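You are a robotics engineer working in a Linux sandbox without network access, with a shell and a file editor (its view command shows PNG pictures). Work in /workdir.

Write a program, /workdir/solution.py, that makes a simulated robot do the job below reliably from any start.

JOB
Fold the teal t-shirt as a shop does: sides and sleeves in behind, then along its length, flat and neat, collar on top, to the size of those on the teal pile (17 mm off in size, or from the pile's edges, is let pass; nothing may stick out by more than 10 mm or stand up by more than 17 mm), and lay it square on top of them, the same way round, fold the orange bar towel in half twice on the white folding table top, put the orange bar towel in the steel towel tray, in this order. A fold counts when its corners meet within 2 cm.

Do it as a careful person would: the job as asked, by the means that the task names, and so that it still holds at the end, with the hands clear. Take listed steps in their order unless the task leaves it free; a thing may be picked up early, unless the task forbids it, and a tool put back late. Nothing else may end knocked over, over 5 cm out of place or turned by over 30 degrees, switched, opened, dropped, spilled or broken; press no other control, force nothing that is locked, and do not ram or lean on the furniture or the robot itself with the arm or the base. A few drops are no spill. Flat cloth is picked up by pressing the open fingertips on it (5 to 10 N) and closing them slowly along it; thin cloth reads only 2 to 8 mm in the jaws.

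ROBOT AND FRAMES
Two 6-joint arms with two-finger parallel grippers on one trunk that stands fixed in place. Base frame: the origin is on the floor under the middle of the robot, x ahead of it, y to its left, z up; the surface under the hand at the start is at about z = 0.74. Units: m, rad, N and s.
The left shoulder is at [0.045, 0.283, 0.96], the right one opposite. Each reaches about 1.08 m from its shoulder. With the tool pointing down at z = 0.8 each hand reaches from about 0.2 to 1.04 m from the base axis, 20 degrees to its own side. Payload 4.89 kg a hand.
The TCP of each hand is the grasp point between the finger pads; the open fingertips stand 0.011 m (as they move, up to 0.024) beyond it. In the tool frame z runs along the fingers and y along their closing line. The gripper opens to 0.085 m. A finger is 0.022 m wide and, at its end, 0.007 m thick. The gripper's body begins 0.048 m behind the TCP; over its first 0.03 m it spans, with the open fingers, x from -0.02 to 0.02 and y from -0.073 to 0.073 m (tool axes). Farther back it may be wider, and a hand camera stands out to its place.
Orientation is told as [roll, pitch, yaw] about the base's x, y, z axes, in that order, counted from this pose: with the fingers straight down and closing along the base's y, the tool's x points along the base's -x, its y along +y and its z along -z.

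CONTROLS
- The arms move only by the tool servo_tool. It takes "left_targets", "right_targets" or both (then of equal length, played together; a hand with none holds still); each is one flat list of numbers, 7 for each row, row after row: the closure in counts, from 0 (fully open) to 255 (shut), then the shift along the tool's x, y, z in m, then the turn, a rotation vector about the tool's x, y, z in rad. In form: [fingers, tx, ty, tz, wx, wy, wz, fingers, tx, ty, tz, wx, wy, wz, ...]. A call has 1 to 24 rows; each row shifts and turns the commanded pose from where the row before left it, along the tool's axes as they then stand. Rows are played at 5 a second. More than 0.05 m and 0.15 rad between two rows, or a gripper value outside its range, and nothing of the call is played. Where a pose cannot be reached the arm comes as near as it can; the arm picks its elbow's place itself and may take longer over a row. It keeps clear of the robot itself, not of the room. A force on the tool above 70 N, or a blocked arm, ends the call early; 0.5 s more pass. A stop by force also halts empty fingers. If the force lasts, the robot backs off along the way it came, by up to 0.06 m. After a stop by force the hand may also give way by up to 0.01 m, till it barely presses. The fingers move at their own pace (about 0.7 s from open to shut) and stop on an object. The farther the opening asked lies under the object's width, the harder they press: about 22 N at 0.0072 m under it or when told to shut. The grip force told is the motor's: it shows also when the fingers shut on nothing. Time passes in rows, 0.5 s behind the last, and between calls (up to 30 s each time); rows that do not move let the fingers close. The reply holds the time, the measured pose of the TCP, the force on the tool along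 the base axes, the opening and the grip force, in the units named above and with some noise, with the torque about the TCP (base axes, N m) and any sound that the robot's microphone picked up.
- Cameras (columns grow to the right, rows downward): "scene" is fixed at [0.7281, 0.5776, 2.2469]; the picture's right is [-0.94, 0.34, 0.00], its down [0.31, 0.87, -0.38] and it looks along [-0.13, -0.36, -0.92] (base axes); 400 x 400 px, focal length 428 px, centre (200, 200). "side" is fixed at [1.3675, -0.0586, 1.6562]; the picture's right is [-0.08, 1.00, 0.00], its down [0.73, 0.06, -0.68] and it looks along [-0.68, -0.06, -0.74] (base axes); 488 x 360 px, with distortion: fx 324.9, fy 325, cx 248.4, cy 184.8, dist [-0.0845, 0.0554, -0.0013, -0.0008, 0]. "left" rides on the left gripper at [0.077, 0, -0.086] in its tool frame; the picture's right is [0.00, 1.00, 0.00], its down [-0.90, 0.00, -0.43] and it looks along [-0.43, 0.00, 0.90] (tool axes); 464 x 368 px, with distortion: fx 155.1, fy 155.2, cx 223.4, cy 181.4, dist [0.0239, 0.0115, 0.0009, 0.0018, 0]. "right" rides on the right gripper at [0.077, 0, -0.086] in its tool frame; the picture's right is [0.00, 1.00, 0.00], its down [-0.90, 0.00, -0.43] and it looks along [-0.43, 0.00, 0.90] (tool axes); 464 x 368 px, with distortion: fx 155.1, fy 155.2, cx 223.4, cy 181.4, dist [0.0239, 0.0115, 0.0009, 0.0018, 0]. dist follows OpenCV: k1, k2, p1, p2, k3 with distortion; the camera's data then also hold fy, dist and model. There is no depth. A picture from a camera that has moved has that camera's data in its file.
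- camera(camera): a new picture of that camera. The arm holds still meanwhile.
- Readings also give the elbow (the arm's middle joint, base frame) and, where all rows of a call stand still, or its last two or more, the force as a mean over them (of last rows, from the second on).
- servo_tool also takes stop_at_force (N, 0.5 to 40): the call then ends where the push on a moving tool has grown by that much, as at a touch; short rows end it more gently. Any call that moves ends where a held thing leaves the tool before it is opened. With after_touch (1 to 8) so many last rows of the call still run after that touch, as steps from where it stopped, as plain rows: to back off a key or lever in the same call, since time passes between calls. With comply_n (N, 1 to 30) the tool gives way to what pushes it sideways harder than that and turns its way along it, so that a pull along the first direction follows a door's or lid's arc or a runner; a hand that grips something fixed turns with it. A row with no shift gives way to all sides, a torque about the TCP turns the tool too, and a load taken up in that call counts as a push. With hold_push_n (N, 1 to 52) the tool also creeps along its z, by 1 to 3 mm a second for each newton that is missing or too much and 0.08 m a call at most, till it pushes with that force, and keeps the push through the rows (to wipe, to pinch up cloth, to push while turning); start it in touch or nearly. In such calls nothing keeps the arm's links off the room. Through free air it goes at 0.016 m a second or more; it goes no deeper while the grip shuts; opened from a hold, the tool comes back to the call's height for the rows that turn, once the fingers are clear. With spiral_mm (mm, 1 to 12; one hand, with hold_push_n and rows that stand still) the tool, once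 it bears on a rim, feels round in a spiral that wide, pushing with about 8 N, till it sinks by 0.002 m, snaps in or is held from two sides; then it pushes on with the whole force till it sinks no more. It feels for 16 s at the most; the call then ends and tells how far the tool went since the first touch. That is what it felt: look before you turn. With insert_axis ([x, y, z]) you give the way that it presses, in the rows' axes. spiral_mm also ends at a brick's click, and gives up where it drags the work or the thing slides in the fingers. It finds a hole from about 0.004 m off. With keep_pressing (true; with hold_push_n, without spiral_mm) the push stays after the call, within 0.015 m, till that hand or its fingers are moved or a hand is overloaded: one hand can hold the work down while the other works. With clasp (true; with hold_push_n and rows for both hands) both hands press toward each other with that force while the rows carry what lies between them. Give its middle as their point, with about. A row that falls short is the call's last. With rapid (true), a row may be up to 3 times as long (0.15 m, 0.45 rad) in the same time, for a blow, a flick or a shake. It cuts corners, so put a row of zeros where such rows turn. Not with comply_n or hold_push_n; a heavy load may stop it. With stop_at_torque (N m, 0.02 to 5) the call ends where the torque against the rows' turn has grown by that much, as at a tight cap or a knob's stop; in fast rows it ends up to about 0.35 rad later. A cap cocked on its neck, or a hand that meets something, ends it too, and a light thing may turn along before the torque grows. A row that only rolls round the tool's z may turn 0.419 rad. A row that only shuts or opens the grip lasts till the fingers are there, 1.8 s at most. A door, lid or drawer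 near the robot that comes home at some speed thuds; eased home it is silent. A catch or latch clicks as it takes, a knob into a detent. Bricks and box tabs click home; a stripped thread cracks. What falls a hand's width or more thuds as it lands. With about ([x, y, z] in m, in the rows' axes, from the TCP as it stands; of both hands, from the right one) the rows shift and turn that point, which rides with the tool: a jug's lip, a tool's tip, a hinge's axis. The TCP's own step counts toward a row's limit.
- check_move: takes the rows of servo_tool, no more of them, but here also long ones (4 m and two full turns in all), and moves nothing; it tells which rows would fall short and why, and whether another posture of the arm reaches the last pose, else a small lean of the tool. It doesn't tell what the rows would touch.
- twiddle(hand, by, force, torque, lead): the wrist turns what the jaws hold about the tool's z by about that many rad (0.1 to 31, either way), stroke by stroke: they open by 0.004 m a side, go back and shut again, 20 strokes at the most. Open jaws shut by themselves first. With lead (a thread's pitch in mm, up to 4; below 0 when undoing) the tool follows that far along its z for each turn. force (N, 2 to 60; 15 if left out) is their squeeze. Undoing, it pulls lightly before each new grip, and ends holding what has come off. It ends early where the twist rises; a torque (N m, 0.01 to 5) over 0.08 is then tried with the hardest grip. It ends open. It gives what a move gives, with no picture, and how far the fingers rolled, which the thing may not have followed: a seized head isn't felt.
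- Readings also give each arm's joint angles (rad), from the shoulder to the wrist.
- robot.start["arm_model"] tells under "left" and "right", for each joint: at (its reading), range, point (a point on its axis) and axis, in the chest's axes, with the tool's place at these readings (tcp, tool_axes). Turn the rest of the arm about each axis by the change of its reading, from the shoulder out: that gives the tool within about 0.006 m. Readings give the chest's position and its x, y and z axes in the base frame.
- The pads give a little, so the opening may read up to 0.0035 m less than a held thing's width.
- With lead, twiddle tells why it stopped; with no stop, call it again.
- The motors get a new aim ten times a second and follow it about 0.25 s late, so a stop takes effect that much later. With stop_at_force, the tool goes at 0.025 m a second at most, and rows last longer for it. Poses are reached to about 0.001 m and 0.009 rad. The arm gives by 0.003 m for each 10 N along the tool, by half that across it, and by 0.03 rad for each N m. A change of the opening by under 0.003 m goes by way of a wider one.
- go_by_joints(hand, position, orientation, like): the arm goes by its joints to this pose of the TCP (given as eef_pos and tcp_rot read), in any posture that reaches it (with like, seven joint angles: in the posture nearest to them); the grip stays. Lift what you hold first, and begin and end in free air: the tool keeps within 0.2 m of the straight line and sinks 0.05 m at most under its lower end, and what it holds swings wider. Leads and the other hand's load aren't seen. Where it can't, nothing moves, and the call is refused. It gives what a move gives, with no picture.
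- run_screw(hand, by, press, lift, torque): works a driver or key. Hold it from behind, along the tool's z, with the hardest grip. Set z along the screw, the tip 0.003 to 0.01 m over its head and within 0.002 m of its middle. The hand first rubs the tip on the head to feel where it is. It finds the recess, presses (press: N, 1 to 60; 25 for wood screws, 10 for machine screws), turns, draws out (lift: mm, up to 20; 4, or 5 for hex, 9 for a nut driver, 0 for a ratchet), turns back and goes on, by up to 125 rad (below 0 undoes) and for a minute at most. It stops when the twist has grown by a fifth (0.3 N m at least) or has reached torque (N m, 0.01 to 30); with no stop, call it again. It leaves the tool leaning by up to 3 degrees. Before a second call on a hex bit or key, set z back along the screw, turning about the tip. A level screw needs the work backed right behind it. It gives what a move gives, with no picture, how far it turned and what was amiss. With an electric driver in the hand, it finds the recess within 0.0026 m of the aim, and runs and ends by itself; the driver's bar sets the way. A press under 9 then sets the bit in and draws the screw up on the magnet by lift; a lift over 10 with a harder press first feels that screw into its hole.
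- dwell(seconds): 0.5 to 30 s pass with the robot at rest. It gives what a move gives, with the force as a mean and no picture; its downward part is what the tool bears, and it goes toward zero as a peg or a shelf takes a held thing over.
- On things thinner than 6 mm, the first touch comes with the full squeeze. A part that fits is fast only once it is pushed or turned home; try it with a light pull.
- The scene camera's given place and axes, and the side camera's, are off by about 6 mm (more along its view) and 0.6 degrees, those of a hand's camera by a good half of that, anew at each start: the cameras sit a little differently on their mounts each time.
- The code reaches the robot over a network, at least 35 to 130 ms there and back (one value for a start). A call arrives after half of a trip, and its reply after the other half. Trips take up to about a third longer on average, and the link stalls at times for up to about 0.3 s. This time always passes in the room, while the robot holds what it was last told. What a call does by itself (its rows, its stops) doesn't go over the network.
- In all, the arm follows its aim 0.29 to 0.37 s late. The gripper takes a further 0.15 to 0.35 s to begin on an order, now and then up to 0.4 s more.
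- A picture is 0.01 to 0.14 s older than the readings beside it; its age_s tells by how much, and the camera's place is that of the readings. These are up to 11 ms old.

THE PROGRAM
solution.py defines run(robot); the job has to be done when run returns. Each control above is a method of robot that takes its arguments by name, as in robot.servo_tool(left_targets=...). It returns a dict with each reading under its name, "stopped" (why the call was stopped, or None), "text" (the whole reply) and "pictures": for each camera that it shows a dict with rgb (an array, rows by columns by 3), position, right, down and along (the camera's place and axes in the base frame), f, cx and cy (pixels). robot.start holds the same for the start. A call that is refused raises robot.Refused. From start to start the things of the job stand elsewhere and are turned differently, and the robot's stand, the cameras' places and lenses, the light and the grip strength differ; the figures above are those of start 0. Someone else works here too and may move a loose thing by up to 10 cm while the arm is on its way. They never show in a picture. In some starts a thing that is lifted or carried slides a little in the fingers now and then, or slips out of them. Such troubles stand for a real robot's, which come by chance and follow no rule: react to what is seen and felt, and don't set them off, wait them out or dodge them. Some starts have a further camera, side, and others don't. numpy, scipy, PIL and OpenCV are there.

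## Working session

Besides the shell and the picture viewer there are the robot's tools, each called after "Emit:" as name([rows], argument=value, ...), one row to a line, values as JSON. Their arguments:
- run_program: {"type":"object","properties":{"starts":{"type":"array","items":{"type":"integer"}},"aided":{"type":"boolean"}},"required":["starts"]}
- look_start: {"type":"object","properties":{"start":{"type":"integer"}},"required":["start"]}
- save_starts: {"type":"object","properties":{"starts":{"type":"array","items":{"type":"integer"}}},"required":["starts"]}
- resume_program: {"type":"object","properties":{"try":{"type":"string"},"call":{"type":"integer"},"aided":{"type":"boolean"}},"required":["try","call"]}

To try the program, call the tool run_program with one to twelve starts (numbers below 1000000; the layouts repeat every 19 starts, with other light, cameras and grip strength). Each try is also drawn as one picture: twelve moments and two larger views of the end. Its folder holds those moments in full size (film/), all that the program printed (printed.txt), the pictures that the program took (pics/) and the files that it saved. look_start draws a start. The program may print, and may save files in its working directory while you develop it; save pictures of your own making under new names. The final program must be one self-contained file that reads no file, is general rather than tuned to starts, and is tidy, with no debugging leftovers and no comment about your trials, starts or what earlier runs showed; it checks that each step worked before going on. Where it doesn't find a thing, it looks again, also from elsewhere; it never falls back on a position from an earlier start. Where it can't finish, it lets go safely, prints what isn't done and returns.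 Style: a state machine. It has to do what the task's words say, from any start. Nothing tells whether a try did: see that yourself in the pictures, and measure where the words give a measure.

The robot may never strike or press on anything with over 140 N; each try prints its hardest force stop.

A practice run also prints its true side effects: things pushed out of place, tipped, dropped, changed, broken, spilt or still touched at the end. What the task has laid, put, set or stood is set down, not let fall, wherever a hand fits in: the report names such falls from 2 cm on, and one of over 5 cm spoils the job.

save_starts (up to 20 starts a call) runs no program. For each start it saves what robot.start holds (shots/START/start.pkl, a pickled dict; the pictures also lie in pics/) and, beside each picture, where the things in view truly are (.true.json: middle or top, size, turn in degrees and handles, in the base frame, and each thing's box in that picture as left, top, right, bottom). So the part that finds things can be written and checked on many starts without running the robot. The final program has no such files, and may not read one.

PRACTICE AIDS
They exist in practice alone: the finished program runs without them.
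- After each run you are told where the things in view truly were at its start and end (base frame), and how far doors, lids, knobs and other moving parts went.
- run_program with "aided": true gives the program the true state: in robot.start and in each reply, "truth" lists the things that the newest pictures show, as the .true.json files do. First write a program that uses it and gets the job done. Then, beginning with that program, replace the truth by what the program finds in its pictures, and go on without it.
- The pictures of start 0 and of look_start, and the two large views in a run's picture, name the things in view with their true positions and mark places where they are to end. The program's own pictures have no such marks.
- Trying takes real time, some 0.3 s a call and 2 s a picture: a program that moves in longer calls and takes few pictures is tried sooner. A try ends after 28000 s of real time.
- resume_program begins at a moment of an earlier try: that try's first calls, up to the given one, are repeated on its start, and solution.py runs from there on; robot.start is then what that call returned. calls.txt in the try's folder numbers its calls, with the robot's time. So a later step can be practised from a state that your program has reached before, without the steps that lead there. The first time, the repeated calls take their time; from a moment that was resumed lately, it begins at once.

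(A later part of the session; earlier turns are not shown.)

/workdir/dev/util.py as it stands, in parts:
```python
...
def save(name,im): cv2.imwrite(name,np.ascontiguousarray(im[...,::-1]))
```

```bash
cd /workdir; cat dev/vision.py
```

```text
FLAT_SIDE = [(0, 0.1665), (0.261, 0.1665), (0.247, 0.202), (0.338, 0.259), (0.403, 0.148)]
FOLDED_SIDE = [(0, 0.085), (0.428, 0.085)]
NECK = [(0.436, 0.068), (0.448, 0.055), (0.436, 0.03), (0.432, 0)]
PILE_SHAPE = np.array([(-0.103, -0.079), (-0.086, -0.086), (0.069, -0.091), (0.087, -0.087), (0.107, -0.045), (0.096, 0),
                       (0.107, 0.052), (0.088, 0.089), (0.072, 0.092), (-0.087, 0.084), (-0.104, 0.076), (-0.11, 0)])
PILE_SIZE = np.array([0.229, 0.189])
PILE_TOP = 0.782
TOWEL_SIZE = np.array([0.336, 0.258])
TRAY_RIM = np.array([0.223, 0.183])
RIM_TOP = 0.76
FINGER_ROW = 203
LETTER_STROKE = 0.006


def turning(angle):
    return np.array([direction(angle), leftward(direction(angle))]).T


def box_shape(size, middle=(0, 0)):
    return np.array([(1, -1), (1, 1), (-1, 1), (-1, -1)]) * size / 2 + middle


def shirt_shape(left, right):
    """The shirt's outline from the hem's middle, x toward the collar, given its left and right sides."""
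    return np.vstack([np.array(right + NECK[:-1]) * (1, -1), (left + NECK)[::-1]])


def border_shapes(size, width):
    """Four bands along the sides of a box."""
    return [box_shape(size + (width - size) * axis, sign * size / 2 * axis) for axis in np.eye(2) for sign in (1, -1)]


def project(picture, points):
    d = points - np.asarray(picture["position"])
    depth = np.maximum(d @ np.asarray(picture["along"]), 1e-3)
    x, y = d @ np.asarray(picture["right"]) / depth, d @ np.asarray(picture["down"]) / depth
    k1, k2, p1, p2, k3 = picture["dist"] if picture.get("dist") is not None else np.zeros(5)
    r2 = np.minimum(x * x + y * y, 9.0)
    gain = 1 + r2 * (k1 + r2 * (k2 + r2 * k3))
    x, y = x * gain + 2 * p1 * x * y + p2 * (r2 + 2 * x * x), y * gain + p1 * (r2 + 2 * y * y) + 2 * p2 * x * y
    return picture["f"] * x + picture["cx"] - 0.5, picture.get("fy", picture["f"]) * y + picture["cy"] - 0.5


class Place:
    """A point and a heading on the table."""

    def __init__(self, origin, angle):
        self.origin, self.angle = np.asarray(origin, float), angle
        self.along, self.across = turning(angle).T

    def point(self, along, across):
        return self.origin + along * self.along + across * self.across

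    def to_base(self, points):
        return self.origin + points @ turning(self.angle).T

    def to_local(self, points):
        return (points - self.origin) @ turning(self.angle)

    def headings(self, step):
        """Headings round its own, so many degrees apart."""
        return self.angle + np.radians(np.arange(-30, 31, step))

    def halfway(self, place):
        return Place((self.origin + place.origin) / 2, heading(self.along + place.along))

    def agrees(self, place, within):
        return np.linalg.norm(self.origin - place.origin) < within and abs(wrap(self.angle - place.angle)) < 0.15


class Blob:
    """The outline of a patch of colour in the base frame; its edge is the part that the view does not cut off."""

    def __init__(self, points, in_view=slice(None)):
        moments = cv2.moments(points.astype(np.float32))
        self.points, self.edge, self.area = points, points[in_view], moments["m00"]
        self.whole = len(self.edge) == len(points)
        self.centre = np.array([moments["m10"], moments["m01"]]) / moments["m00"]


def largest(blobs):
    return max(blobs, key=lambda blob: blob.area)


class TopView:
    """Hand pictures redrawn on a level plane, each point from the nearest camera, balanced so that the table is white."""

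    def __init__(self, pictures, centre, half, z, pixel=0.001, blind=0):
        self.corner, self.pixel = np.asarray(centre) - half, pixel
        xs, ys = (np.arange(0, 2 * h, pixel) for h in np.broadcast_to(half, 2))
        grid = np.stack(np.broadcast_arrays(xs[None] + self.corner[0], ys[:, None] + self.corner[1], z), -1)
        self.rgb, nearest = np.zeros(grid.shape, np.float32), np.full(grid.shape[:2], np.inf)
        for picture in pictures:
            u, v = (np.clip(c, -9, 9999).astype(np.float32) for c in project(picture, grid))
            seen = (u > 1) & (u < picture["rgb"].shape[1] - 2) & (v > 1) & (v < FINGER_ROW)
            seen &= np.abs(u - picture["cx"]) >= blind
            rgb = cv2.remap(np.ascontiguousarray(picture["rgb"]), u, v, cv2.INTER_CUBIC).astype(np.float32)
            sample = picture["rgb"][::4, ::4].reshape(-1, 3)
            darkest = sample.min(1)
            white = np.median(sample[darkest >= np.percentile(darkest, 85)], axis=0)
            distance = np.where(seen, np.linalg.norm(grid - picture["position"], axis=-1), np.inf)
            self.rgb[distance < nearest] = rgb[distance < nearest] / np.maximum(white, 1)
            nearest = np.minimum(nearest, distance)
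        self.seen = np.isfinite(nearest)

    def area_of(self, polygon):
        corners = np.round((polygon - self.corner) / self.pixel).astype(np.int32)
        return cv2.fillPoly(np.zeros(self.seen.shape, np.uint8), [corners], 1) > 0

    def mask(self, colour):
        red, green, blue = np.moveaxis(self.rgb, -1, 0)
        more, less = (green, red) if colour == "teal" else (red, blue)
        tint = cv2.GaussianBlur((more - less) / (more + less + 0.08), (0, 0), 0.001 / self.pixel)
        strong = tint[tint > 0.17]
        if strong.size * self.pixel ** 2 < 0.002:
            return np.zeros(tint.shape, np.uint8)
        mask = (tint > (0.32 if colour == "teal" else 0.4) * np.median(strong)).astype(np.uint8)
        mask = cv2.morphologyEx(mask, cv2.MORPH_CLOSE, np.ones((int(LETTER_STROKE / self.pixel) | 1,) * 2, np.uint8))
        return cv2.morphologyEx(mask, cv2.MORPH_OPEN, np.ones((3, 3), np.uint8))

    def blobs(self, colour, apart=None, within=None):
        """The patches of a colour that lie outside one polygon and inside another."""
        mask = self.mask(colour)
        if apart is not None:
            mask[self.area_of(apart)] = 0
        if within is not None:
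            mask[~self.area_of(within)] = 0
        contours = cv2.findContours(mask, cv2.RETR_EXTERNAL, cv2.CHAIN_APPROX_NONE)[0]
        inside = cv2.erode(np.pad(self.seen[1:-1, 1:-1], 1).astype(np.uint8), np.ones((5, 5), np.uint8))
        return [Blob(self.corner + self.pixel * c[:, 0], inside[c[:, 0, 1], c[:, 0, 0]] > 0)
                for c in contours if cv2.contourArea(c) * self.pixel ** 2 > 0.003]

    def search(self, layers, angles):
        """Where polygons, moved and turned together, cover the most of their fields; and how well, from 0 to 1."""
        reach = int(max(np.linalg.norm(polygon, axis=1).max() for _, polygon in layers) / self.pixel) + 2
        best, place = 0.0, None
        for angle in angles:
            score = 0
            for field, polygon in layers:
                corners = np.round(16 * (polygon @ turning(angle).T / self.pixel + reach)).astype(np.int32)
                stencil = cv2.fillPoly(np.zeros((2 * reach + 1,) * 2, np.float32), [corners], 1, shift=4)
                cover = cv2.filter2D(field.astype(np.float32), -1, stencil / stencil.sum(), borderType=cv2.BORDER_CONSTANT)
                score = score + np.log(np.maximum(cover, 0.02)) / len(layers)
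            _, peak, _, at = cv2.minMaxLoc(score)
            if np.exp(peak) > best:
                best, place = np.exp(peak), Place(self.corner + self.pixel * np.array(at), angle)
        return place, best

    def find_pile(self, angles):
        """A teal box of the pile's size with a clear border; its heading is known but for a half turn."""
        teal = self.mask("teal")
        layers = [(teal, band) for band in border_shapes(PILE_SIZE - 0.045, 0.016)]
        layers += [(1 - teal, band) for band in border_shapes(PILE_SIZE + 0.008, 0.016)]
        place, score = self.search(layers, angles)
        return place if score > 0.7 else None

    def fit_pile(self, angles):
        """The pile's top shirt, heading toward its collar."""
        box = self.find_pile(angles)
        blobs = self.blobs("teal", within=box.to_base(box_shape(PILE_SIZE + 0.025))) if box else []
        if not blobs:
            return None
        blob = largest(blobs)
        points = blob.centre + (blob.points - blob.centre) * np.sqrt(Blob(PILE_SHAPE).area / blob.area)
        return best_fit(points, PILE_SHAPE, (box.angle, box.angle + np.pi))

    def find_tray(self, angles):
        """The dark line of the tray's rim."""
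        cloth = cv2.dilate(self.mask("teal") | self.mask("orange"), np.ones((3, 3), np.uint8))
        grey = np.where(self.seen, self.rgb.mean(-1), 0).astype(np.float32)
        dark = cv2.morphologyEx(grey, cv2.MORPH_BLACKHAT, np.ones((int(0.026 / self.pixel) | 1,) * 2, np.uint8))
        dark = np.minimum(dark / 0.35, 1) * (1 - cloth) * self.seen
        place, score = self.search([(dark, band) for band in border_shapes(TRAY_RIM, 0.009)], angles)
        return place if score > 0.12 else None


class Fit(Place):
    """The place and heading at which a shape best matches outline points."""

    def __init__(self, points, shape, angle, origin=None):
        sides = list(zip(shape, np.roll(shape, -1, 0)))
        runs = [np.linspace(a, b, int(np.linalg.norm(b - a) / 0.001) + 2) for a, b in sides]
        normals = np.vstack([np.tile(-leftward(unit(b - a)), (len(run), 1)) for (a, b), run in zip(sides, runs)])
        tree = cKDTree(np.vstack(runs))
        super().__init__(points.mean(0) - turning(angle) @ tree.data.mean(0) if origin is None else origin, angle)
        for _ in range(25):
            self.local = self.to_local(points)
            distance, nearest = tree.query(self.local)
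            normal = normals[nearest]
            miss = ((self.local - tree.data[nearest]) * normal).sum(1)
            weight = 1 / np.hypot(1, distance / 0.006)
            slopes = np.column_stack([normal, self.local[:, 0] * normal[:, 1] - self.local[:, 1] * normal[:, 0]])
            step = np.linalg.lstsq(slopes * weight[:, None], miss * weight, rcond=None)[0]
            super().__init__(self.to_base(step[:2]), self.angle + step[2])
        self.error, self.typical = distance.mean(), np.median(distance)

    def edge(self, axis, near, span):
        """The line through the outline where its coordinate axis is about near, over a span of the other one."""
        value, run = self.local[:, axis], self.local[:, 1 - axis]
        chosen = (np.abs(value - near) < 0.04) & (run > min(span)) & (run < max(span))
        if chosen.sum() < 10:
            raise Trouble("an edge is not where it should be")
        return np.poly1d(np.polyfit(run[chosen], value[chosen], 1))


def best_fit(points, shape, angles):
    return min((Fit(points, shape, angle) for angle in angles), key=lambda fit: fit.error)
```

```bash
cd /workdir; sed -n 268,312p dev/job.py; cat dev/log.py; cat dev/build.py; cat dev/vw.py; cat dev/sk.py; cat dev/lg.sh; ls runs | tail -5; ls runs/020* | head -30
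```

```text
        raise Trouble("the pile is out of reach")

    def poses(self, back, short, above=0.0):
        """Both hands, so far back from the foot of a slope that ends so far short, and so far above it."""
        foot = waist_spots(self.pile, 0.035 - PILE_SIZE[0] / 2, self.near)[self.near][0]
        across = self.pile.to_local(foot)[1]
        grip = Place(foot - short * unit(foot - self.pile.origin), self.pile.angle + PRE_TURN * short * across)
        z = PILE_TOP + 0.035 + max(back / 4, 1.025 * back - 0.0155) + above
        spots = waist_spots(Place(grip.point(0, -across), grip.angle), back, self.near)
        return {hand: pose(xy, z, yaw, 0) for hand, (xy, yaw) in spots.items()}

    def descent(self):
        """The goals of both hands; near their end they draw the shirt taut together, which keeps it square."""
        last = max(self.early, 0.02)
        stops = [self.poses(back, self.short, above) for back, above in ((last + 0.055, 0), (last, TAUT), (last, 0), (self.early, 0))]
        return {hand: [stop[hand] for stop in stops] for hand in HANDS}


class State(Enum):
    FIND_THINGS = auto()
    INSPECT_SHIRT = auto()
    FOLD_FIRST_SIDE = auto()
    FOLD_SECOND_SIDE = auto()
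    LIFT_STRIP = auto()
    LIFT_PACKET = auto()
    LAY_SHIRT = auto()
    INSPECT_STACK = auto()
    PAT_STACK = auto()
    INSPECT_TOWEL = auto()
    SLIDE_TOWEL = auto()
    FOLD_TOWEL_ONCE = auto()
    FOLD_TOWEL_TWICE = auto()
    LIFT_TOWEL = auto()
    LAY_TOWEL = auto()
    INSPECT_TRAY = auto()
    RECOVER = auto()
    DONE = auto()


class Job:
    """The state machine: each state is the method of its name, and returns the next state."""

    def __init__(self, robot):
        self.arms, self.refused = Arms(robot), robot.Refused
        self.eyes, self.fingers = Eyes(self.arms), Fingers(self.arms)


import time
T0 = time.time()
LOG = open("log.txt", "w")
V = {}
PICS = [0]


def note(*a):
    print(*a, file=LOG, flush=True)


def show(A, tag, hands=HANDS):
    r = A.reply
    note("  ", tag, "t=%.1f real=%.0f" % (r["time"], time.time() - T0), r["stopped"] or "", *["| %s %s w%.1f f%.0f Fz%.1f" % (h[0], np.round(A.measured(h)[:6], 3).tolist(), 1000 * A.width(h), r[h + "_grip_force"], A.push(h)) for h in hands])


def truth(A, name):
    for o in A.reply.get("truth") or []:
        if o["name"] == name: note("   TRUTH", name[:6], o["centre"], o.get("corners", o.get("yaw")), o.get("top_z", ""))


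def spy(cls, name, after=None, before=None):
    real = getattr(cls, name)

    def wrapped(self, *a, **k):
        if before: before(self, *a, **k)
        try:
            out = real(self, *a, **k)
        except Trouble as e:
            if cls is Job: show(self.arms, "TROUBLE %s" % e)
            raise
        if after: after(self, out, *a, **k)
        return out
    setattr(cls, name, wrapped)


def counted(self, out, camera):
    PICS[0] += 1


def play_note(self, out, paths, **k):
    if not out: show(self, "CUT")


def where(p):
    return "%s %.1f" % (p.origin.round(4), np.degrees(p.angle)) if p else None


def fit_note(f):
    note("   fit", where(f), "err %.4f %.4f" % (f.error, f.typical), "extent", f.local.min(0).round(3), f.local.max(0).round(3))


spy(Arms, "picture", counted)
spy(Arms, "play", play_note)
spy(Fingers, "rub", lambda s, o, hands, *a, **k: show(s.arms, "gathered", hands))
spy(Fingers, "set_openings", lambda s, o, *rows: show(s.arms, "shut" if len(rows) == 1 else "rebite", rows[0]) if not any(rows[-1].values()) else None)
spy(Fingers, "carry", lambda s, o, goals, *a: show(s.arms, "carried", list(goals)))
spy(Fingers, "pat", lambda s, o, hand, *a: show(s.arms, "patted", [hand]))
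spy(Eyes, "cloth", lambda s, o, centre, colour, *a: (note("   pics", PICS[0] - 2, PICS[0] - 1), truth(s.arms, "teal t-shirt" if colour == "teal" else "orange bar towel")))
spy(Eyes, "pile", lambda s, o, *a: (note("   pile", where(o)), truth(s.arms, "folded teal t-shirt")))
spy(Eyes, "tray", lambda s, o, *a: (note("   tray", where(o)), truth(s.arms, "steel towel tray")))
spy(Eyes, "cloth_shift", lambda s, o, hands: note("   shift %.4f hoverpics" % o, PICS[0] - len(hands)))
spy(Eyes, "glance_at_pile", lambda s, o, *a: note("   overpics", where(o), PICS[0] - 1))
spy(Eyes, "glance_at_tray", lambda s, o, *a: note("   traypics", where(o), PICS[0] - 1))
spy(Slope, "__init__", lambda s, o, *a: note("   slope early %.2f short %.2f" % (s.early, s.short)))
AFTER = {"inspect_shirt": lambda s: fit_note(s.shirt), "inspect_towel": lambda s: fit_note(s.towel),
         "inspect_stack": lambda s: note("   stack", s.stack.min(0).round(3), s.stack.max(0).round(3))}
HOOK = [None]


def instrument(state):
    name = state.name.lower()

    def after(s, out):
        AFTER.get(name, lambda s: None)(s)
        if HOOK[0]: HOOK[0](state.name, s)
    spy(Job, name, after, lambda s: note(state.name, "t=%.1f" % s.arms.reply["time"]))


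def run(robot):
    V.update(VARIANTS.get(robot.start["left_eef_pos"][0]) or {}); note(V)
    globals().update({k: v for k, v in V.items() if k.isupper()})
    HOOK[0] = robot.hook if type(robot).__name__ == "Mock" else None
    if not globals().get("READY"):
        globals()["READY"] = True
        prepare()
        for state in State:
            if state is not State.DONE: instrument(state)
    job = Job(robot)
    job.work()
    note("END", job.undone, "t=%.1f real=%.0f" % (job.arms.reply["time"], time.time() - T0))
import sys,pickle
# usage: build.py exp.py "{start:variant,...}"
V=eval(sys.argv[2])
K={pickle.load(open(f'shots/{s}/start.pkl','rb'))['left_eef_pos'][0]:v for s,v in V.items()}
assert len(K)==len(V)
open('solution.py','w').write(''.join(open(f).read() for f in ['dev/motion.py','dev/vision.py','dev/job.py','dev/log.py',sys.argv[1]])+'\n\nVARIANTS = %r\n'%K)
print(list(V))
"""vw.py RUN starts what [out]: what = list of (STATE, k[, j]) -> k-th look logged in that state; drawn from above"""
import sys,glob,re; sys.path.insert(0,'dev')
from tmpl import *
def looks(run,s):
    L=open(f'runs/{run}_start{s}/log.txt').read().split('\n'); F=[f for f in sorted(glob.glob(f'runs/{run}_start{s}/pics/*.png')) if '/000_' not in f]
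    out=[]; prev=state=None
    for i,l in enumerate(L):
        if re.match(r'^[A-Z_]+ t=',l): prev,state=state,l.split()[0]
        if l.strip().startswith('pics'):
            a,b=map(int,l.split()[1:3]); fit=next((x for x in L[i+1:i+3] if x.strip().startswith('fit')),None)
            if fit: m=re.match(r'\s*fit \[(.*?)\] (\S+)',fit); fit=(np.array(m[1].split(),float),np.radians(float(m[2])))
            out.append(dict(state=state,prev=prev,files=(F[a],F[b]),fit=fit))
    return out
def tile(run,s,name,k,j=0,res=0.001):
    T=truth(s%19); LL=[l for l in looks(run,s) if l['state']==name or (l['prev']==name and l['state'].startswith('INSPECT'))]
    if name in ('INSPECT_STACK','INSPECT_TRAY'): LL=[l for l in LL if l['state']==name]
    size={'INSPECT_STACK':(0.15,0.13),'INSPECT_TRAY':(0.15,0.13),'FOLD_TOWEL_TWICE':(0.12,0.1),'FOLD_TOWEL_ONCE':(0.19,0.1),'SLIDE_TOWEL':(0.19,0.16),'FOLD_FIRST_SIDE':(0.25,0.28),'FIND_THINGS':(0.25,0.28)}.get(name,(0.25,0.13))
    try: l=LL[k]
    except IndexError: return np.zeros((len(np.arange(size[0],-size[0],-res)),len(np.arange(-size[1],size[1],res)),3),np.uint8)
    box=None; z=0.745
    if name=='INSPECT_STACK': p=T['folded teal t-shirt']; c=p['centre'][:2]; a=np.radians(p['yaw']+90); box=(0.1145,0.0945); z=0.796
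    elif name=='INSPECT_TRAY': p=T['towel tray']; c=p['top'][:2]; a=np.radians(p['yaw'])
    elif l['fit'] is None: c=np.array(load(l['files'][0])['position'][:2]); a=0
    else:
        c,a=l['fit']
        if 'TOWEL' not in name: c=c+0.22*np.array([np.cos(a),np.sin(a)])
    u=np.array([np.cos(a),np.sin(a)])
    im,ok=warp(load(l['files'][j]),np.array(c),u,-size[0],size[0],size[1],z,res); im=np.ascontiguousarray(im.clip(0,255).astype(np.uint8))
    if box:
        q=lambda s,t:(int((t+size[1])/res),int((size[0]-s)/res)); cv2.rectangle(im,q(box[0],-box[1]),q(-box[0],box[1]),(255,0,0),1)
    cv2.putText(im,str(s),(4,16),0,0.6,(255,0,0),2); return im
if __name__=='__main__':
    run=sys.argv[1]; S=eval(sys.argv[2]); rows=[]; per=int(sys.argv[4]) if len(sys.argv)>4 else 6
    for w in sys.argv[3].split(','):
        p=w.split(':'); ims=[tile(run,s,p[0],int(p[1]) if len(p)>1 else 0,int(p[2]) if len(p)>2 else 0,float(p[3]) if len(p)>3 else 0.001) for s in S]
        while len(ims)%per: ims.append(ims[0]*0)
        rows+=[np.hstack(ims[i:i+per]) for i in range(0,len(ims),per)]
    W=max(r.shape[1] for r in rows); save('dev/o.png',np.vstack([np.pad(r,((0,0),(0,W-r.shape[1]),(0,0))) for r in rows]))
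"""sk.py RUN starts: pose of the print and outline of each stack in the true pile's frame (mm; +right = near-hand side)"""
import sys; sys.path.insert(0,'dev')
from vw import *
def measure(run,s,k=-1):
    T=truth(s%19); LL=[l for l in looks(run,s) if 'STACK' in l['state'] and l['state']!='STACK_SHIRT']
    if not LL: return None
    p=T['folded teal t-shirt']; c=np.array(p['centre'][:2]); a=np.radians(p['yaw']+90); u=np.array([np.cos(a),np.sin(a)]); res=0.0005; R=[]; ims=[]
    for f in LL[k]['files']:
        im,ok=warp(load(f),c,u,-0.16,0.16,0.14,0.797,res); im=im.clip(0,255); ims.append(im)
        w=np.median(im.reshape(-1,3)[im.reshape(-1,3).min(1)>np.percentile(im.min(2),85)],axis=0); n=im/w
        t=cv2.GaussianBlur((n[...,1]-n[...,0])/(n[...,1]+n[...,0]+0.08),(0,0),1.5); m=(t>0.4*np.median(t[t>0.17])).astype(np.uint8)
        C=max(cv2.findContours(m,cv2.RETR_EXTERNAL,cv2.CHAIN_APPROX_NONE)[0],key=cv2.contourArea); full=cv2.drawContours(m*0,[C],-1,1,-1)
        g=n[...,0]*cv2.erode(full,np.ones((41,41),np.uint8)); hi=np.percentile(g[g>0],99.5); lo=np.median(g[g>0]); L=g>(0.45*hi+0.55*lo)
        ys,xs=np.nonzero(L); X=xs*res-0.14; Y=0.16-ys*res
        cx,cy=X.mean(),Y.mean()
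        best=max(np.radians(np.arange(-12,12,0.25)),key=lambda th:(np.histogram((Y-cy)*np.cos(th)+(X-cx)*np.sin(th),bins=np.arange(-.08,.08,.001))[0]**2).sum())
        P=C[:,0]; PX=P[:,0]*res-0.14; PY=0.16-P[:,1]*res
        def side(y0,y1): q=PX[(PY>y0)&(PY<y1)]; return q.min(),q.max()
        e=np.percentile(PY,3)
        R.append([cx,cy,np.degrees(best)/1000,*side(0.03,0.1),*side(e+0.015,e+0.04),PY.min(),PY.max()])
    return 1000*np.mean(R,0),ims
if __name__=='__main__':
    for run,S in zip(sys.argv[1::2],sys.argv[2::2]):
        for s in eval(S):
            r=measure(run,s)
            if r is None: continue
            r=r[0]; L=open(f'runs/{run}_start{s}/log.txt').read(); sl=re.findall(r'slope early (\S+) short (\S+)',L); tz=re.findall(r'TRUTH teal.* (0\.\d+)\n',L)
            print(run,'%4d L%2d'%(s,s%19),'print x%5.1f y%5.1f cw%5.1f | collar %4.0f %4.0f w%4.0f c%4.0f| fold %4.0f %4.0f w%4.0f c%4.0f| len %4.0f %4.0f %4.0f'%(*r[:5],r[4]-r[3],(r[4]+r[3])/2,*r[5:7],r[6]-r[5],(r[6]+r[5])/2,*r[7:],r[8]-r[7]),*(sl[-1] if sl else ''),*tz[-1:],L.split('\n')[0][:90] if run>'013' else '')
#!/bin/bash
# usage: lg.sh RUN START : compact log
sed -e 's/\[[^]]*\] w/w/g' -e 's/ real=[0-9]*//' runs/$1_start$2/log.txt | grep -v "gathered\|pics \|TRUTH folded\|TRUTH steel" | cut -c1-${3:-170}
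020_start237
020_start241
020_start242
020_start244
020_start246
runs/020_start228:
calls.txt
film
film.png
log.txt
pics
printed.txt
solution.py

runs/020_start229:
calls.txt
film
film.png
log.txt
pics
printed.txt
solution.py

runs/020_start231:
calls.txt
film
film.png
log.txt
pics
printed.txt
solution.py

runs/020_start232:
calls.txt
film
```

```bash
cd /workdir; for s in 235 236; do sed -n '/LAY_SHIRT/,/INSPECT_TOWEL/p' runs/020_start$s/log.txt | cut -c1-260; done; sed -n 1,5p runs/020_start235/calls.txt; wc -l runs/020_start235/calls.txt; python dev/vw.py 020 "[235,236]" INSPECT_STACK:0:0:0.0005,INSPECT_STACK:-1:0:0.0005 2
```

```text
LAY_SHIRT t=131.3
   slope early 0.00 short 0.00
   carried t=134.8 real=1367  | l [0.682, -0.324, 1.032, -1.415, -0.281, 0.33] w6.7 f22 Fz-0.5 | r [0.697, -0.422, 1.032, 1.721, 0.003, -0.007] w6.0 f16 Fz-0.5
   overpics [ 0.5505 -0.3996] 8.8 18
   carried t=138.8 real=1472  | l [0.46, -0.36, 0.817, -1.414, 0.03, 0.095] w6.7 f22 Fz-0.5 | r [0.475, -0.457, 0.817, 1.722, -0.018, -0.102] w6.0 f16 Fz-0.1
INSPECT_STACK t=142.2
   pics 19 20
   TRUTH teal t [0.536, -0.4, 0.799] [[0.66, -0.471, 0.792], [0.63, -0.293, 0.787], [0.435, -0.34, 0.796], [0.463, -0.488, 0.828]] 0.835
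   stack [-0.113 -0.097] [0.115 0.093]
PAT_STACK t=154.5
   patted t=187.3 real=2267  | r [0.63, -0.416, 0.819, 0.152, -0.002, -0.0] w85.0 f0 Fz0.1
INSPECT_STACK t=187.3
   pics 21 22
   TRUTH teal t [0.533, -0.397, 0.794] [[0.643, -0.492, 0.783], [0.633, -0.293, 0.786], [0.431, -0.331, 0.8], [0.459, -0.473, 0.792]] 0.83
   stack [-0.123 -0.104] [0.116 0.094]
INSPECT_TOWEL t=196.1
LAY_SHIRT t=156.1
   slope early 0.01 short 0.00
   carried t=159.7 real=1653  | l [0.585, 0.389, 1.031, -1.3, -0.011, 0.033] w7.1 f19 Fz-1.2 | r [0.611, 0.295, 1.032, 1.847, -0.103, -0.176] w6.5 f20 Fz-0.5
   overpics [0.7263 0.381 ] -164.2 20
   carried t=163.5 real=1792  | l [0.791, 0.447, 0.817, -1.298, 0.002, 0.001] w7.1 f19 Fz0.5 | r [0.819, 0.353, 0.818, 1.852, -0.599, -0.67] w6.5 f20 Fz-0.4
   carried t=170.4 real=1973  | l [0.802, 0.449, 0.815, -1.298, 0.002, 0.001] w7.1 f19 Fz0.6
INSPECT_STACK t=173.5
   pics 21 22
   TRUTH teal t [0.752, 0.388, 0.798] [[0.615, 0.439, 0.787], [0.657, 0.285, 0.786], [0.866, 0.337, 0.797], [0.804, 0.491, 0.798]] 0.823
   stack [-0.112 -0.095] [0.116 0.085]
PAT_STACK t=184.8
   patted t=216.3 real=2658  | l [0.651, 0.396, 0.816, 0.277, 0.001, -0.002] w84.7 f0 Fz-0.5
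INSPECT_STACK t=216.3
   pics 23 24
   TRUTH teal t [0.756, 0.387, 0.794] [[0.621, 0.434, 0.792], [0.661, 0.283, 0.786], [0.873, 0.333, 0.786], [0.82, 0.487, 0.812]] 0.825
   stack [-0.117 -0.096] [0.112 0.088]
INSPECT_TOWEL t=224.5
1 2.9 s servo_tool
2 3.1 s camera
3 3.2 s camera
4 5.5 s servo_tool
5 5.6 s camera
155 runs/020_start235/calls.txt
```

View /workdir/dev/o.png

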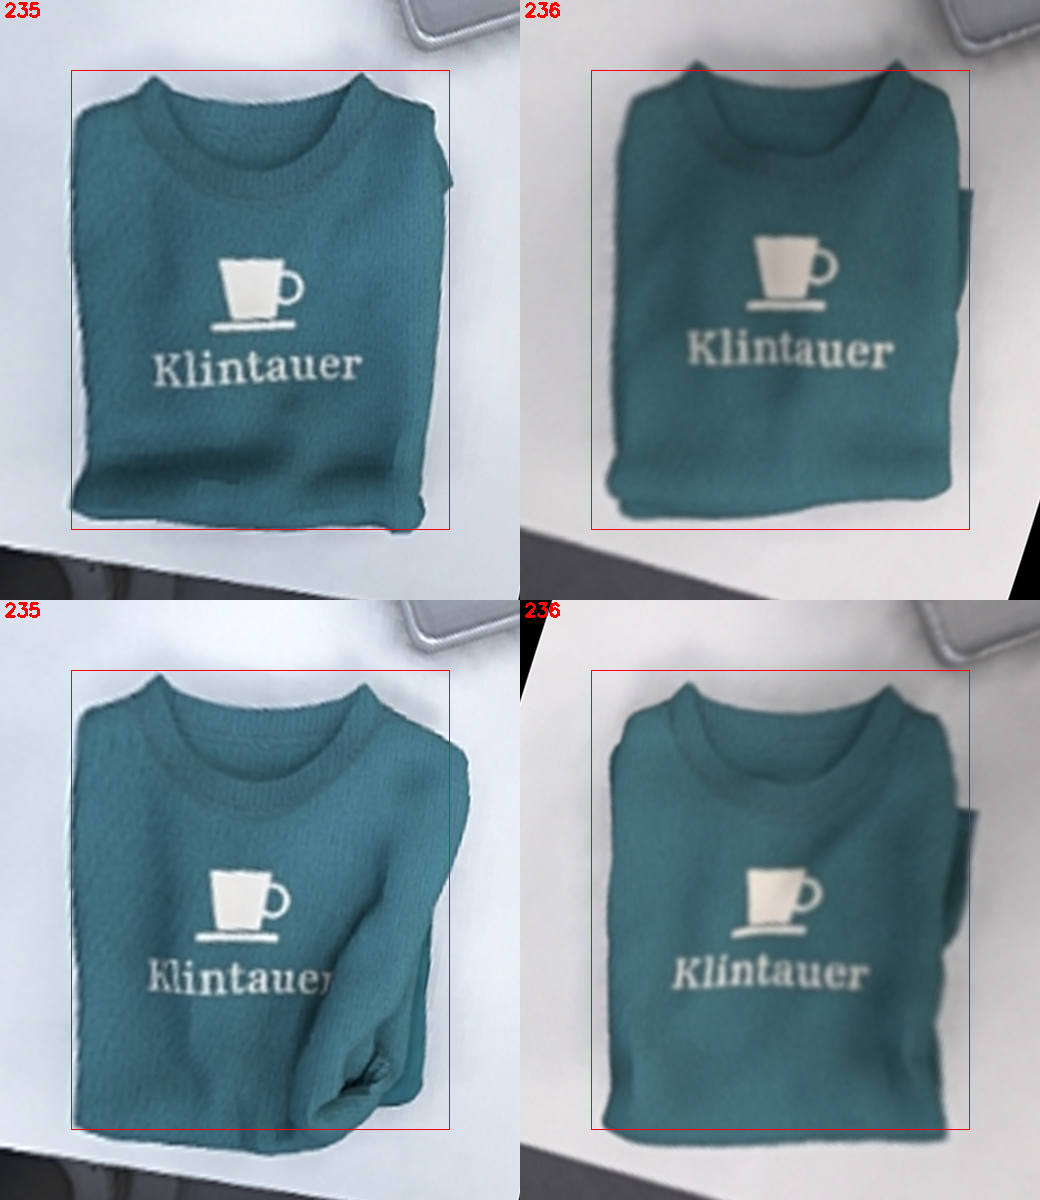

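```bash
cd /workdir; cat dev/x5.py; echo ------; cat dev/x8.py; echo -----; grep -n "15[0-9]\.[0-9] s\|14[0-9]\.[0-9] s\|16[0-9]\.[0-9] s" runs/020_start235/calls.txt; echo; grep -n " 17[0-9]\.[0-9] s\| 18[0-9]\.[0-9] s" runs/020_start236/calls.txt; grep -n "pile" runs/020_start235/log.txt runs/020_start236/log.txt; ls runs | grep -v "_start[0-9]*$" | tail
```

```text
def snap(self, tag):
    self.arms.picture(self.near); note("   laypics", tag, PICS[0] - 1)


def x_lay(self):
    slope, near, far, A, F = Slope(self.pile, self.near), self.near, self.far, self.arms, self.fingers
    early, short, extra = slope.early, slope.short, V.get("extra", 0)

    def at(back, up=0):
        return {h: p + pose((0, 0), up, 0, 0) for h, p in slope.poses(back, short).items()}

    def both(*stops):
        F.carry({h: [s[h] for s in stops] for h in HANDS}, 0.025, MOST_LEAN + 0.05)
    F.carry({h: [at(0.225)[h]] for h in HANDS}, CARRY); snap(self, "top")
    last = max(early, 0.02)
    both(at(last + 0.055)); snap(self, "landed")
    if extra:
        both(at(last, extra)); snap(self, "taut")
    both(at(last), at(early)); snap(self, "both")
    self.shirt_laid, self.patted = True, False
    if early:
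        F.let_go([far], 0.025)
        A.go({far: [A.changed(far, (-0.1, 0.15 * SIDE[far], 0.03))]}); snap(self, "freed")
        F.carry({near: [slope.poses(*a)[near] for a in ((min(early, 0.02), short), (0, short), (0, 0))]}, 0.015); snap(self, "end")
    F.let_go([near] if early else HANDS, 0.025, -0.01 * self.pile.along)
    return State.INSPECT_STACK


def profile(self, centre, d, tag):
    A, h = self.arms, self.near
    yaw = heading(d)
    up = pose(centre - 0.2 * d, 0.9, yaw, OPEN); down = pose(centre - 0.13 * d, 0.835, yaw, OPEN, -0.85 * d)
    try:
        A.go({h: [A.raised(h), up, down]}); A.picture(h); note("   profile", tag, PICS[0] - 1); A.go({h: [up]})
    except Trouble:
        note("   no profile", tag)


def prepare():
    Job.lay_shirt = x_lay
    real = Job.pat_stack

    def pat_stack(self):
        out = real(self)
        d = self.pile.across * np.sign(self.pile.across[1]) * SIDE[self.near]
        centre = self.pile.point(0.04, 0)
        profile(self, centre, d, "farside"); profile(self, centre, -d, "nearside")
        return out
    Job.pat_stack = pat_stack
------


def corner_shot(self, target, d, tag, el=0.36, L=0.85, dist=0.115, also=None):
    A = self.arms
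    cam = target - dist * np.cos(el) * d
    tip = cam + d * (0.11 * np.sin(L) + 0.077 * np.cos(L))
    z = 0.745 + dist * np.sin(el) - (0.11 * np.cos(L) - 0.077 * np.sin(L))
    for h in sorted(HANDS, key=lambda h: SIDE[h] * (d[1] - 2 * target[1])):
        up, down = pose(tip, 0.89, heading(d), OPEN, -0.5 * L * d), pose(tip, z, heading(d), OPEN, -L * d)
        try:
            A.park([other(h)])
            A.go({h: [A.raised(h), up, down]}); A.picture(h); note("   corner", tag, PICS[0] - 1, *target.round(4), *d.round(4))
            if also is not None:
                A.go({h: [A.changed(h, np.append(also, 0))]}); A.picture(h); note("   corner crease", PICS[0] - 1, *(target + also).round(4), *d.round(4))
                up[:2] += also
            A.go({h: [up]})
            return
        except Trouble:
            note("   nocorner", tag, h)


def prepare():
    lift = Job.lift_towel

    def x_lift(self):
        towel = self.towel
        way = towel.along * np.sign(towel.along @ self.crease)
        first = towel.across * np.sign(towel.across[1]) * SIDE[self.near]
        corner_shot(self, towel.origin - 0.075 * way - 0.066 * first, first, "f2", also=0.145 * way)
        self.arms.park([self.far])
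        return lift(self)
    Job.lift_towel = x_lift
-----
58:58 140.4 s servo_tool
59:59 142.2 s servo_tool
60:60 147.2 s servo_tool
61:61 148.9 s servo_tool
62:62 149.1 s camera
63:63 154.5 s servo_tool
64:64 154.6 s camera
65:65 158.0 s servo_tool
66:66 163.6 s servo_tool
67:67 169.1 s servo_tool

69:69 170.4 s servo_tool
70:70 171.8 s servo_tool
71:71 173.5 s servo_tool
72:72 177.8 s servo_tool
73:73 179.4 s servo_tool
74:74 179.5 s camera
75:75 184.8 s servo_tool
76:76 184.8 s camera
77:77 187.6 s servo_tool
runs/020_start235/log.txt:26:   pile [ 0.5474 -0.3997] 9.0
runs/020_start236/log.txt:29:   pile [0.7393 0.3846] -164.4
```

```bash
cd /workdir; python dev/vw.py 020 "[228,229,231,232,234,235,236,237,241,242,244,246]" INSPECT_STACK:0:0:0.0008,INSPECT_STACK:-1:0:0.0008 6; python dev/sk.py 020 "[228,229,231,232,234,235,236,237,241,242,244,246]"
```

```text
020  228 L 0 print x  5.1 y -9.3 cw  1.6 | collar  -94   96 w 190 c   1| fold  -80   86 w 166 c   3| len -121  115  236 0.05 0.00 0.813 {}
020  229 L 1 print x  4.6 y -9.4 cw -0.1 | collar  -91  106 w 197 c   8| fold  -86   86 w 172 c   0| len -119  114  234 0.00 0.00 0.811 {}
020  231 L 3 print x -0.5 y -7.1 cw  0.1 | collar  -91  103 w 194 c   6| fold  -85   80 w 165 c  -3| len -120  115  235 0.06 0.00 0.812 {}
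020  232 L 4 print x  2.1 y-18.5 cw  0.6 | collar  -87  110 w 198 c  12| fold  -87   82 w 169 c  -3| len -125  111  236 0.00 0.00 0.81 {}
020  234 L 6 print x 17.3 y -9.7 cw  2.8 | collar  -90  102 w 192 c   6| fold  -79   91 w 170 c   6| len -118  114  232 0.03 0.00 0.817 {}
020  235 L 7 print x -8.8 y -9.9 cw  0.6 | collar  -93  104 w 197 c   6| fold  -90   79 w 169 c  -5| len -125  114  238 0.00 0.00 0.83 {}
020  236 L 8 print x -6.3 y -8.9 cw -0.1 | collar  -85   96 w 182 c   6| fold  -88   80 w 168 c  -4| len -118  111  228 0.01 0.00 0.825 {}
020  237 L 9 print x  2.0 y -1.2 cw  1.4 | collar  -88   98 w 186 c   5| fold  -84   82 w 166 c  -1| len -121  119  239 0.06 0.00 0.811 {}
020  241 L13 print x  7.4 y -6.6 cw  0.6 | collar  -96   94 w 190 c  -1| fold  -85   85 w 170 c   0| len -114  120  234 0.08 0.03 0.812 {}
020  242 L14 print x -2.4 y -7.6 cw  1.4 | collar  -84   93 w 176 c   5| fold  -85   79 w 164 c  -3| len -121  114  236 0.04 0.00 0.811 {}
020  244 L16 print x  6.9 y -5.3 cw  0.1 | collar  -88  100 w 188 c   6| fold  -89   82 w 171 c  -3| len -110  117  227 0.08 0.03 0.813 {}
020  246 L18 print x  7.4 y-17.7 cw  0.4 | collar  -88   98 w 186 c   5| fold  -82   82 w 164 c   0| len -121  108  229 0.01 0.00 0.812 {}
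```

View /workdir/dev/o.png

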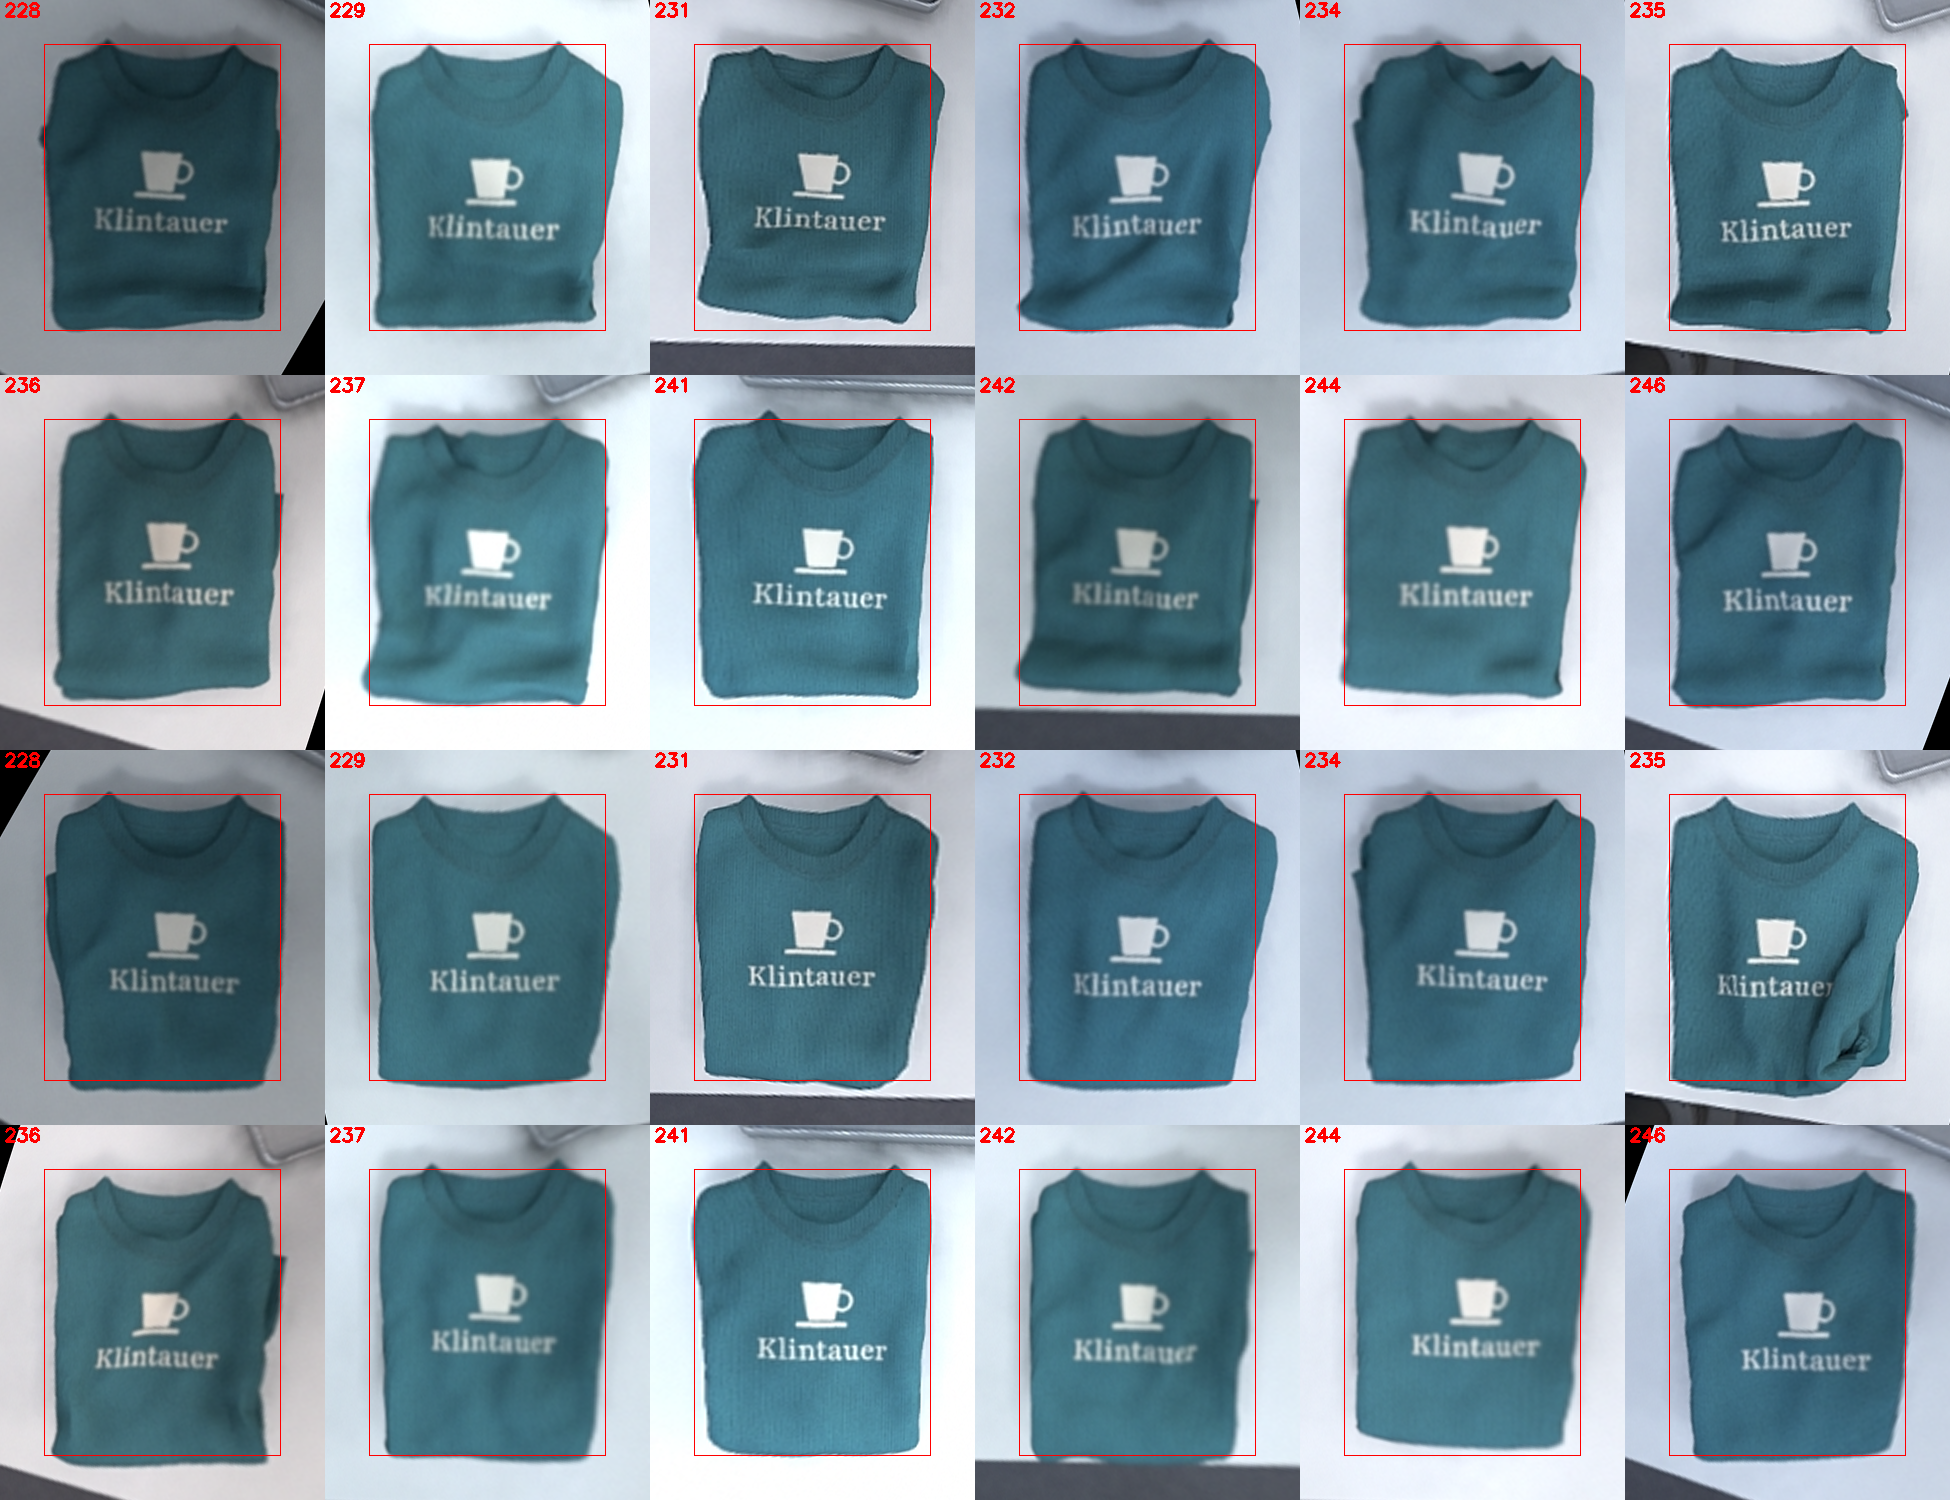

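```bash
cd /workdir; for r in 012 013 014 015 016 017 018 019; do echo $r $(grep -l "PAT_STACK" runs/${r}_*/log.txt 2>/dev/null | sed 's/.*start//;s/\/.*//' | tr '\n' ','); done
```

```text
012
013
014 19,20,22,23,24,25,27,30,32,34,35,36,
015
016 11,15,21,26,28,29,31,33,37,38,41,51,
017 0,13,14,15,16,17,18,2,3,6,8,9,
018
019
```

```bash
cd /workdir; python dev/vw.py 017 "[0,13,14,15,16,17,18,2,3,6,8,9]" INSPECT_STACK:-1:0:0.0008 6; cp dev/o.png dev/o0.png; python dev/vw.py 016 "[11,15,21,26,28,29,31,33,37,38,41,51]" INSPECT_STACK:-1:0:0.0008 6; python -c "
from PIL import Image; import numpy as np
Image.fromarray(np.vstack([np.array(Image.open('dev/o0.png')),np.array(Image.open('dev/o.png'))])).save('dev/o.png')"; python dev/sk.py 017 "[0,13,14,15,16,17,18,2,3,6,8,9]" 016 "[11,15,21,26,28,29,31,33,37,38,41,51]"
```

```text
017    0 L 0 print x  9.5 y -2.9 cw  4.4 | collar  -92  110 w 203 c   9| fold  -88   83 w 171 c  -2| len -118  121  238 0.08 0.00 0.814 {}
017   13 L13 print x  6.0 y -8.8 cw  1.0 | collar  -93   90 w 184 c  -1| fold  -86   81 w 168 c  -2| len -111  115  226 0.08 0.03 0.812 {'extra': 0.028, 'MOST_LEAN': 0.95}
017   14 L14 print x  4.1 y-13.7 cw  1.6 | collar  -87  111 w 198 c  12| fold  -85   85 w 170 c  -0| len -131  114  244 0.07 0.00 0.809 {'extra': 0.028}
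017   15 L15 print x  5.9 y -9.7 cw  1.9 | collar  -86  102 w 188 c   8| fold  -82   83 w 165 c   1| len -124  115  239 0.05 0.00 0.811 {}
017   16 L16 print x  4.2 y -7.6 cw -2.6 | collar  -89  103 w 193 c   7| fold  -83   81 w 164 c  -1| len -113  116  229 0.08 0.03 0.81 {'extra': 0.028, 'MOST_LEAN': 0.95}
017   17 L17 print x  0.6 y-12.8 cw -0.5 | collar  -87  103 w 190 c   8| fold  -82   85 w 167 c   1| len -122  113  235 0.00 0.00 0.811 {'extra': 0.028, 'MOST_LEAN': 0.95}
017   18 L18 print x  3.7 y -3.7 cw -0.8 | collar  -87  104 w 192 c   9| fold  -78   84 w 162 c   3| len -117  115  232 0.03 0.00 0.812 {}
017    2 L 2 print x  6.9 y -6.6 cw  1.0 | collar  -86   94 w 180 c   4| fold  -78   84 w 162 c   3| len -119  114  233 0.03 0.00 0.812 {'extra': 0.042}
017    3 L 3 print x  5.6 y -5.8 cw  2.8 | collar  -88  102 w 190 c   7| fold  -84   87 w 171 c   1| len -116  121  236 0.08 0.01 0.812 {'extra': 0.028}
017    6 L 6 print x  1.4 y -7.1 cw -2.8 | collar  -87   98 w 185 c   5| fold  -81   85 w 166 c   2| len -121  118  238 0.06 0.00 0.811 {'extra': 0.042}
017    8 L 8 print x 10.6 y -3.0 cw  5.0 | collar  -98  111 w 208 c   7| fold  -90   84 w 175 c  -3| len -119  122  242 0.04 0.00 0.813 {'extra': 0.028}
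017    9 L 9 print x -0.3 y-10.5 cw -0.9 | collar  -94   94 w 187 c  -0| fold  -89   80 w 169 c  -4| len -119  115  234 0.08 0.01 0.812 {'extra': 0.042}Traceback (most recent call last):
  File "/workdir/dev/vw.py", line 35, in <module>
    p=w.split(':'); ims=[tile(run,s,p[0],int(p[1]) if len(p)>1 else 0,int(p[2]) if len(p)>2 else 0,float(p[3]) if len(p)>3 else 0.001) for s in S]
                         ~~~~^^^^^^^^^^^^^^^^^^^^^^^^^^^^^^^^^^^^^^^^^^^^^^^^^^^^^^^^^^^^^^^^^^^^^^^^^^^^^^^^^^^^^^^^^^^^^^^^^^^^^^^^^
  File "/workdir/dev/vw.py", line 15, in tile
    T=truth(s%19); LL=[l for l in looks(run,s) if l['state']==name or (l['prev']==name and l['state'].startswith('INSPECT'))]
                                  ~~~~~^^^^^^^
  File "/workdir/dev/vw.py", line 12, in looks
    out.append(dict(state=state,prev=prev,files=(F[a],F[b]),fit=fit))
                                                 ~^^^
IndexError: list index out of range
Traceback (most recent call last):
  File "/workdir/dev/sk.py", line 25, in <module>
    r=measure(run,s)
  File "/workdir/dev/sk.py", line 5, in measure
    T=truth(s%19); LL=[l for l in looks(run,s) if 'STACK' in l['state'] and l['state']!='STACK_SHIRT']
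                                  ~~~~~^^^^^^^
  File "/workdir/dev/vw.py", line 12, in looks
    out.append(dict(state=state,prev=prev,files=(F[a],F[b]),fit=fit))
                                                 ~^^^
IndexError: list index out of range
```

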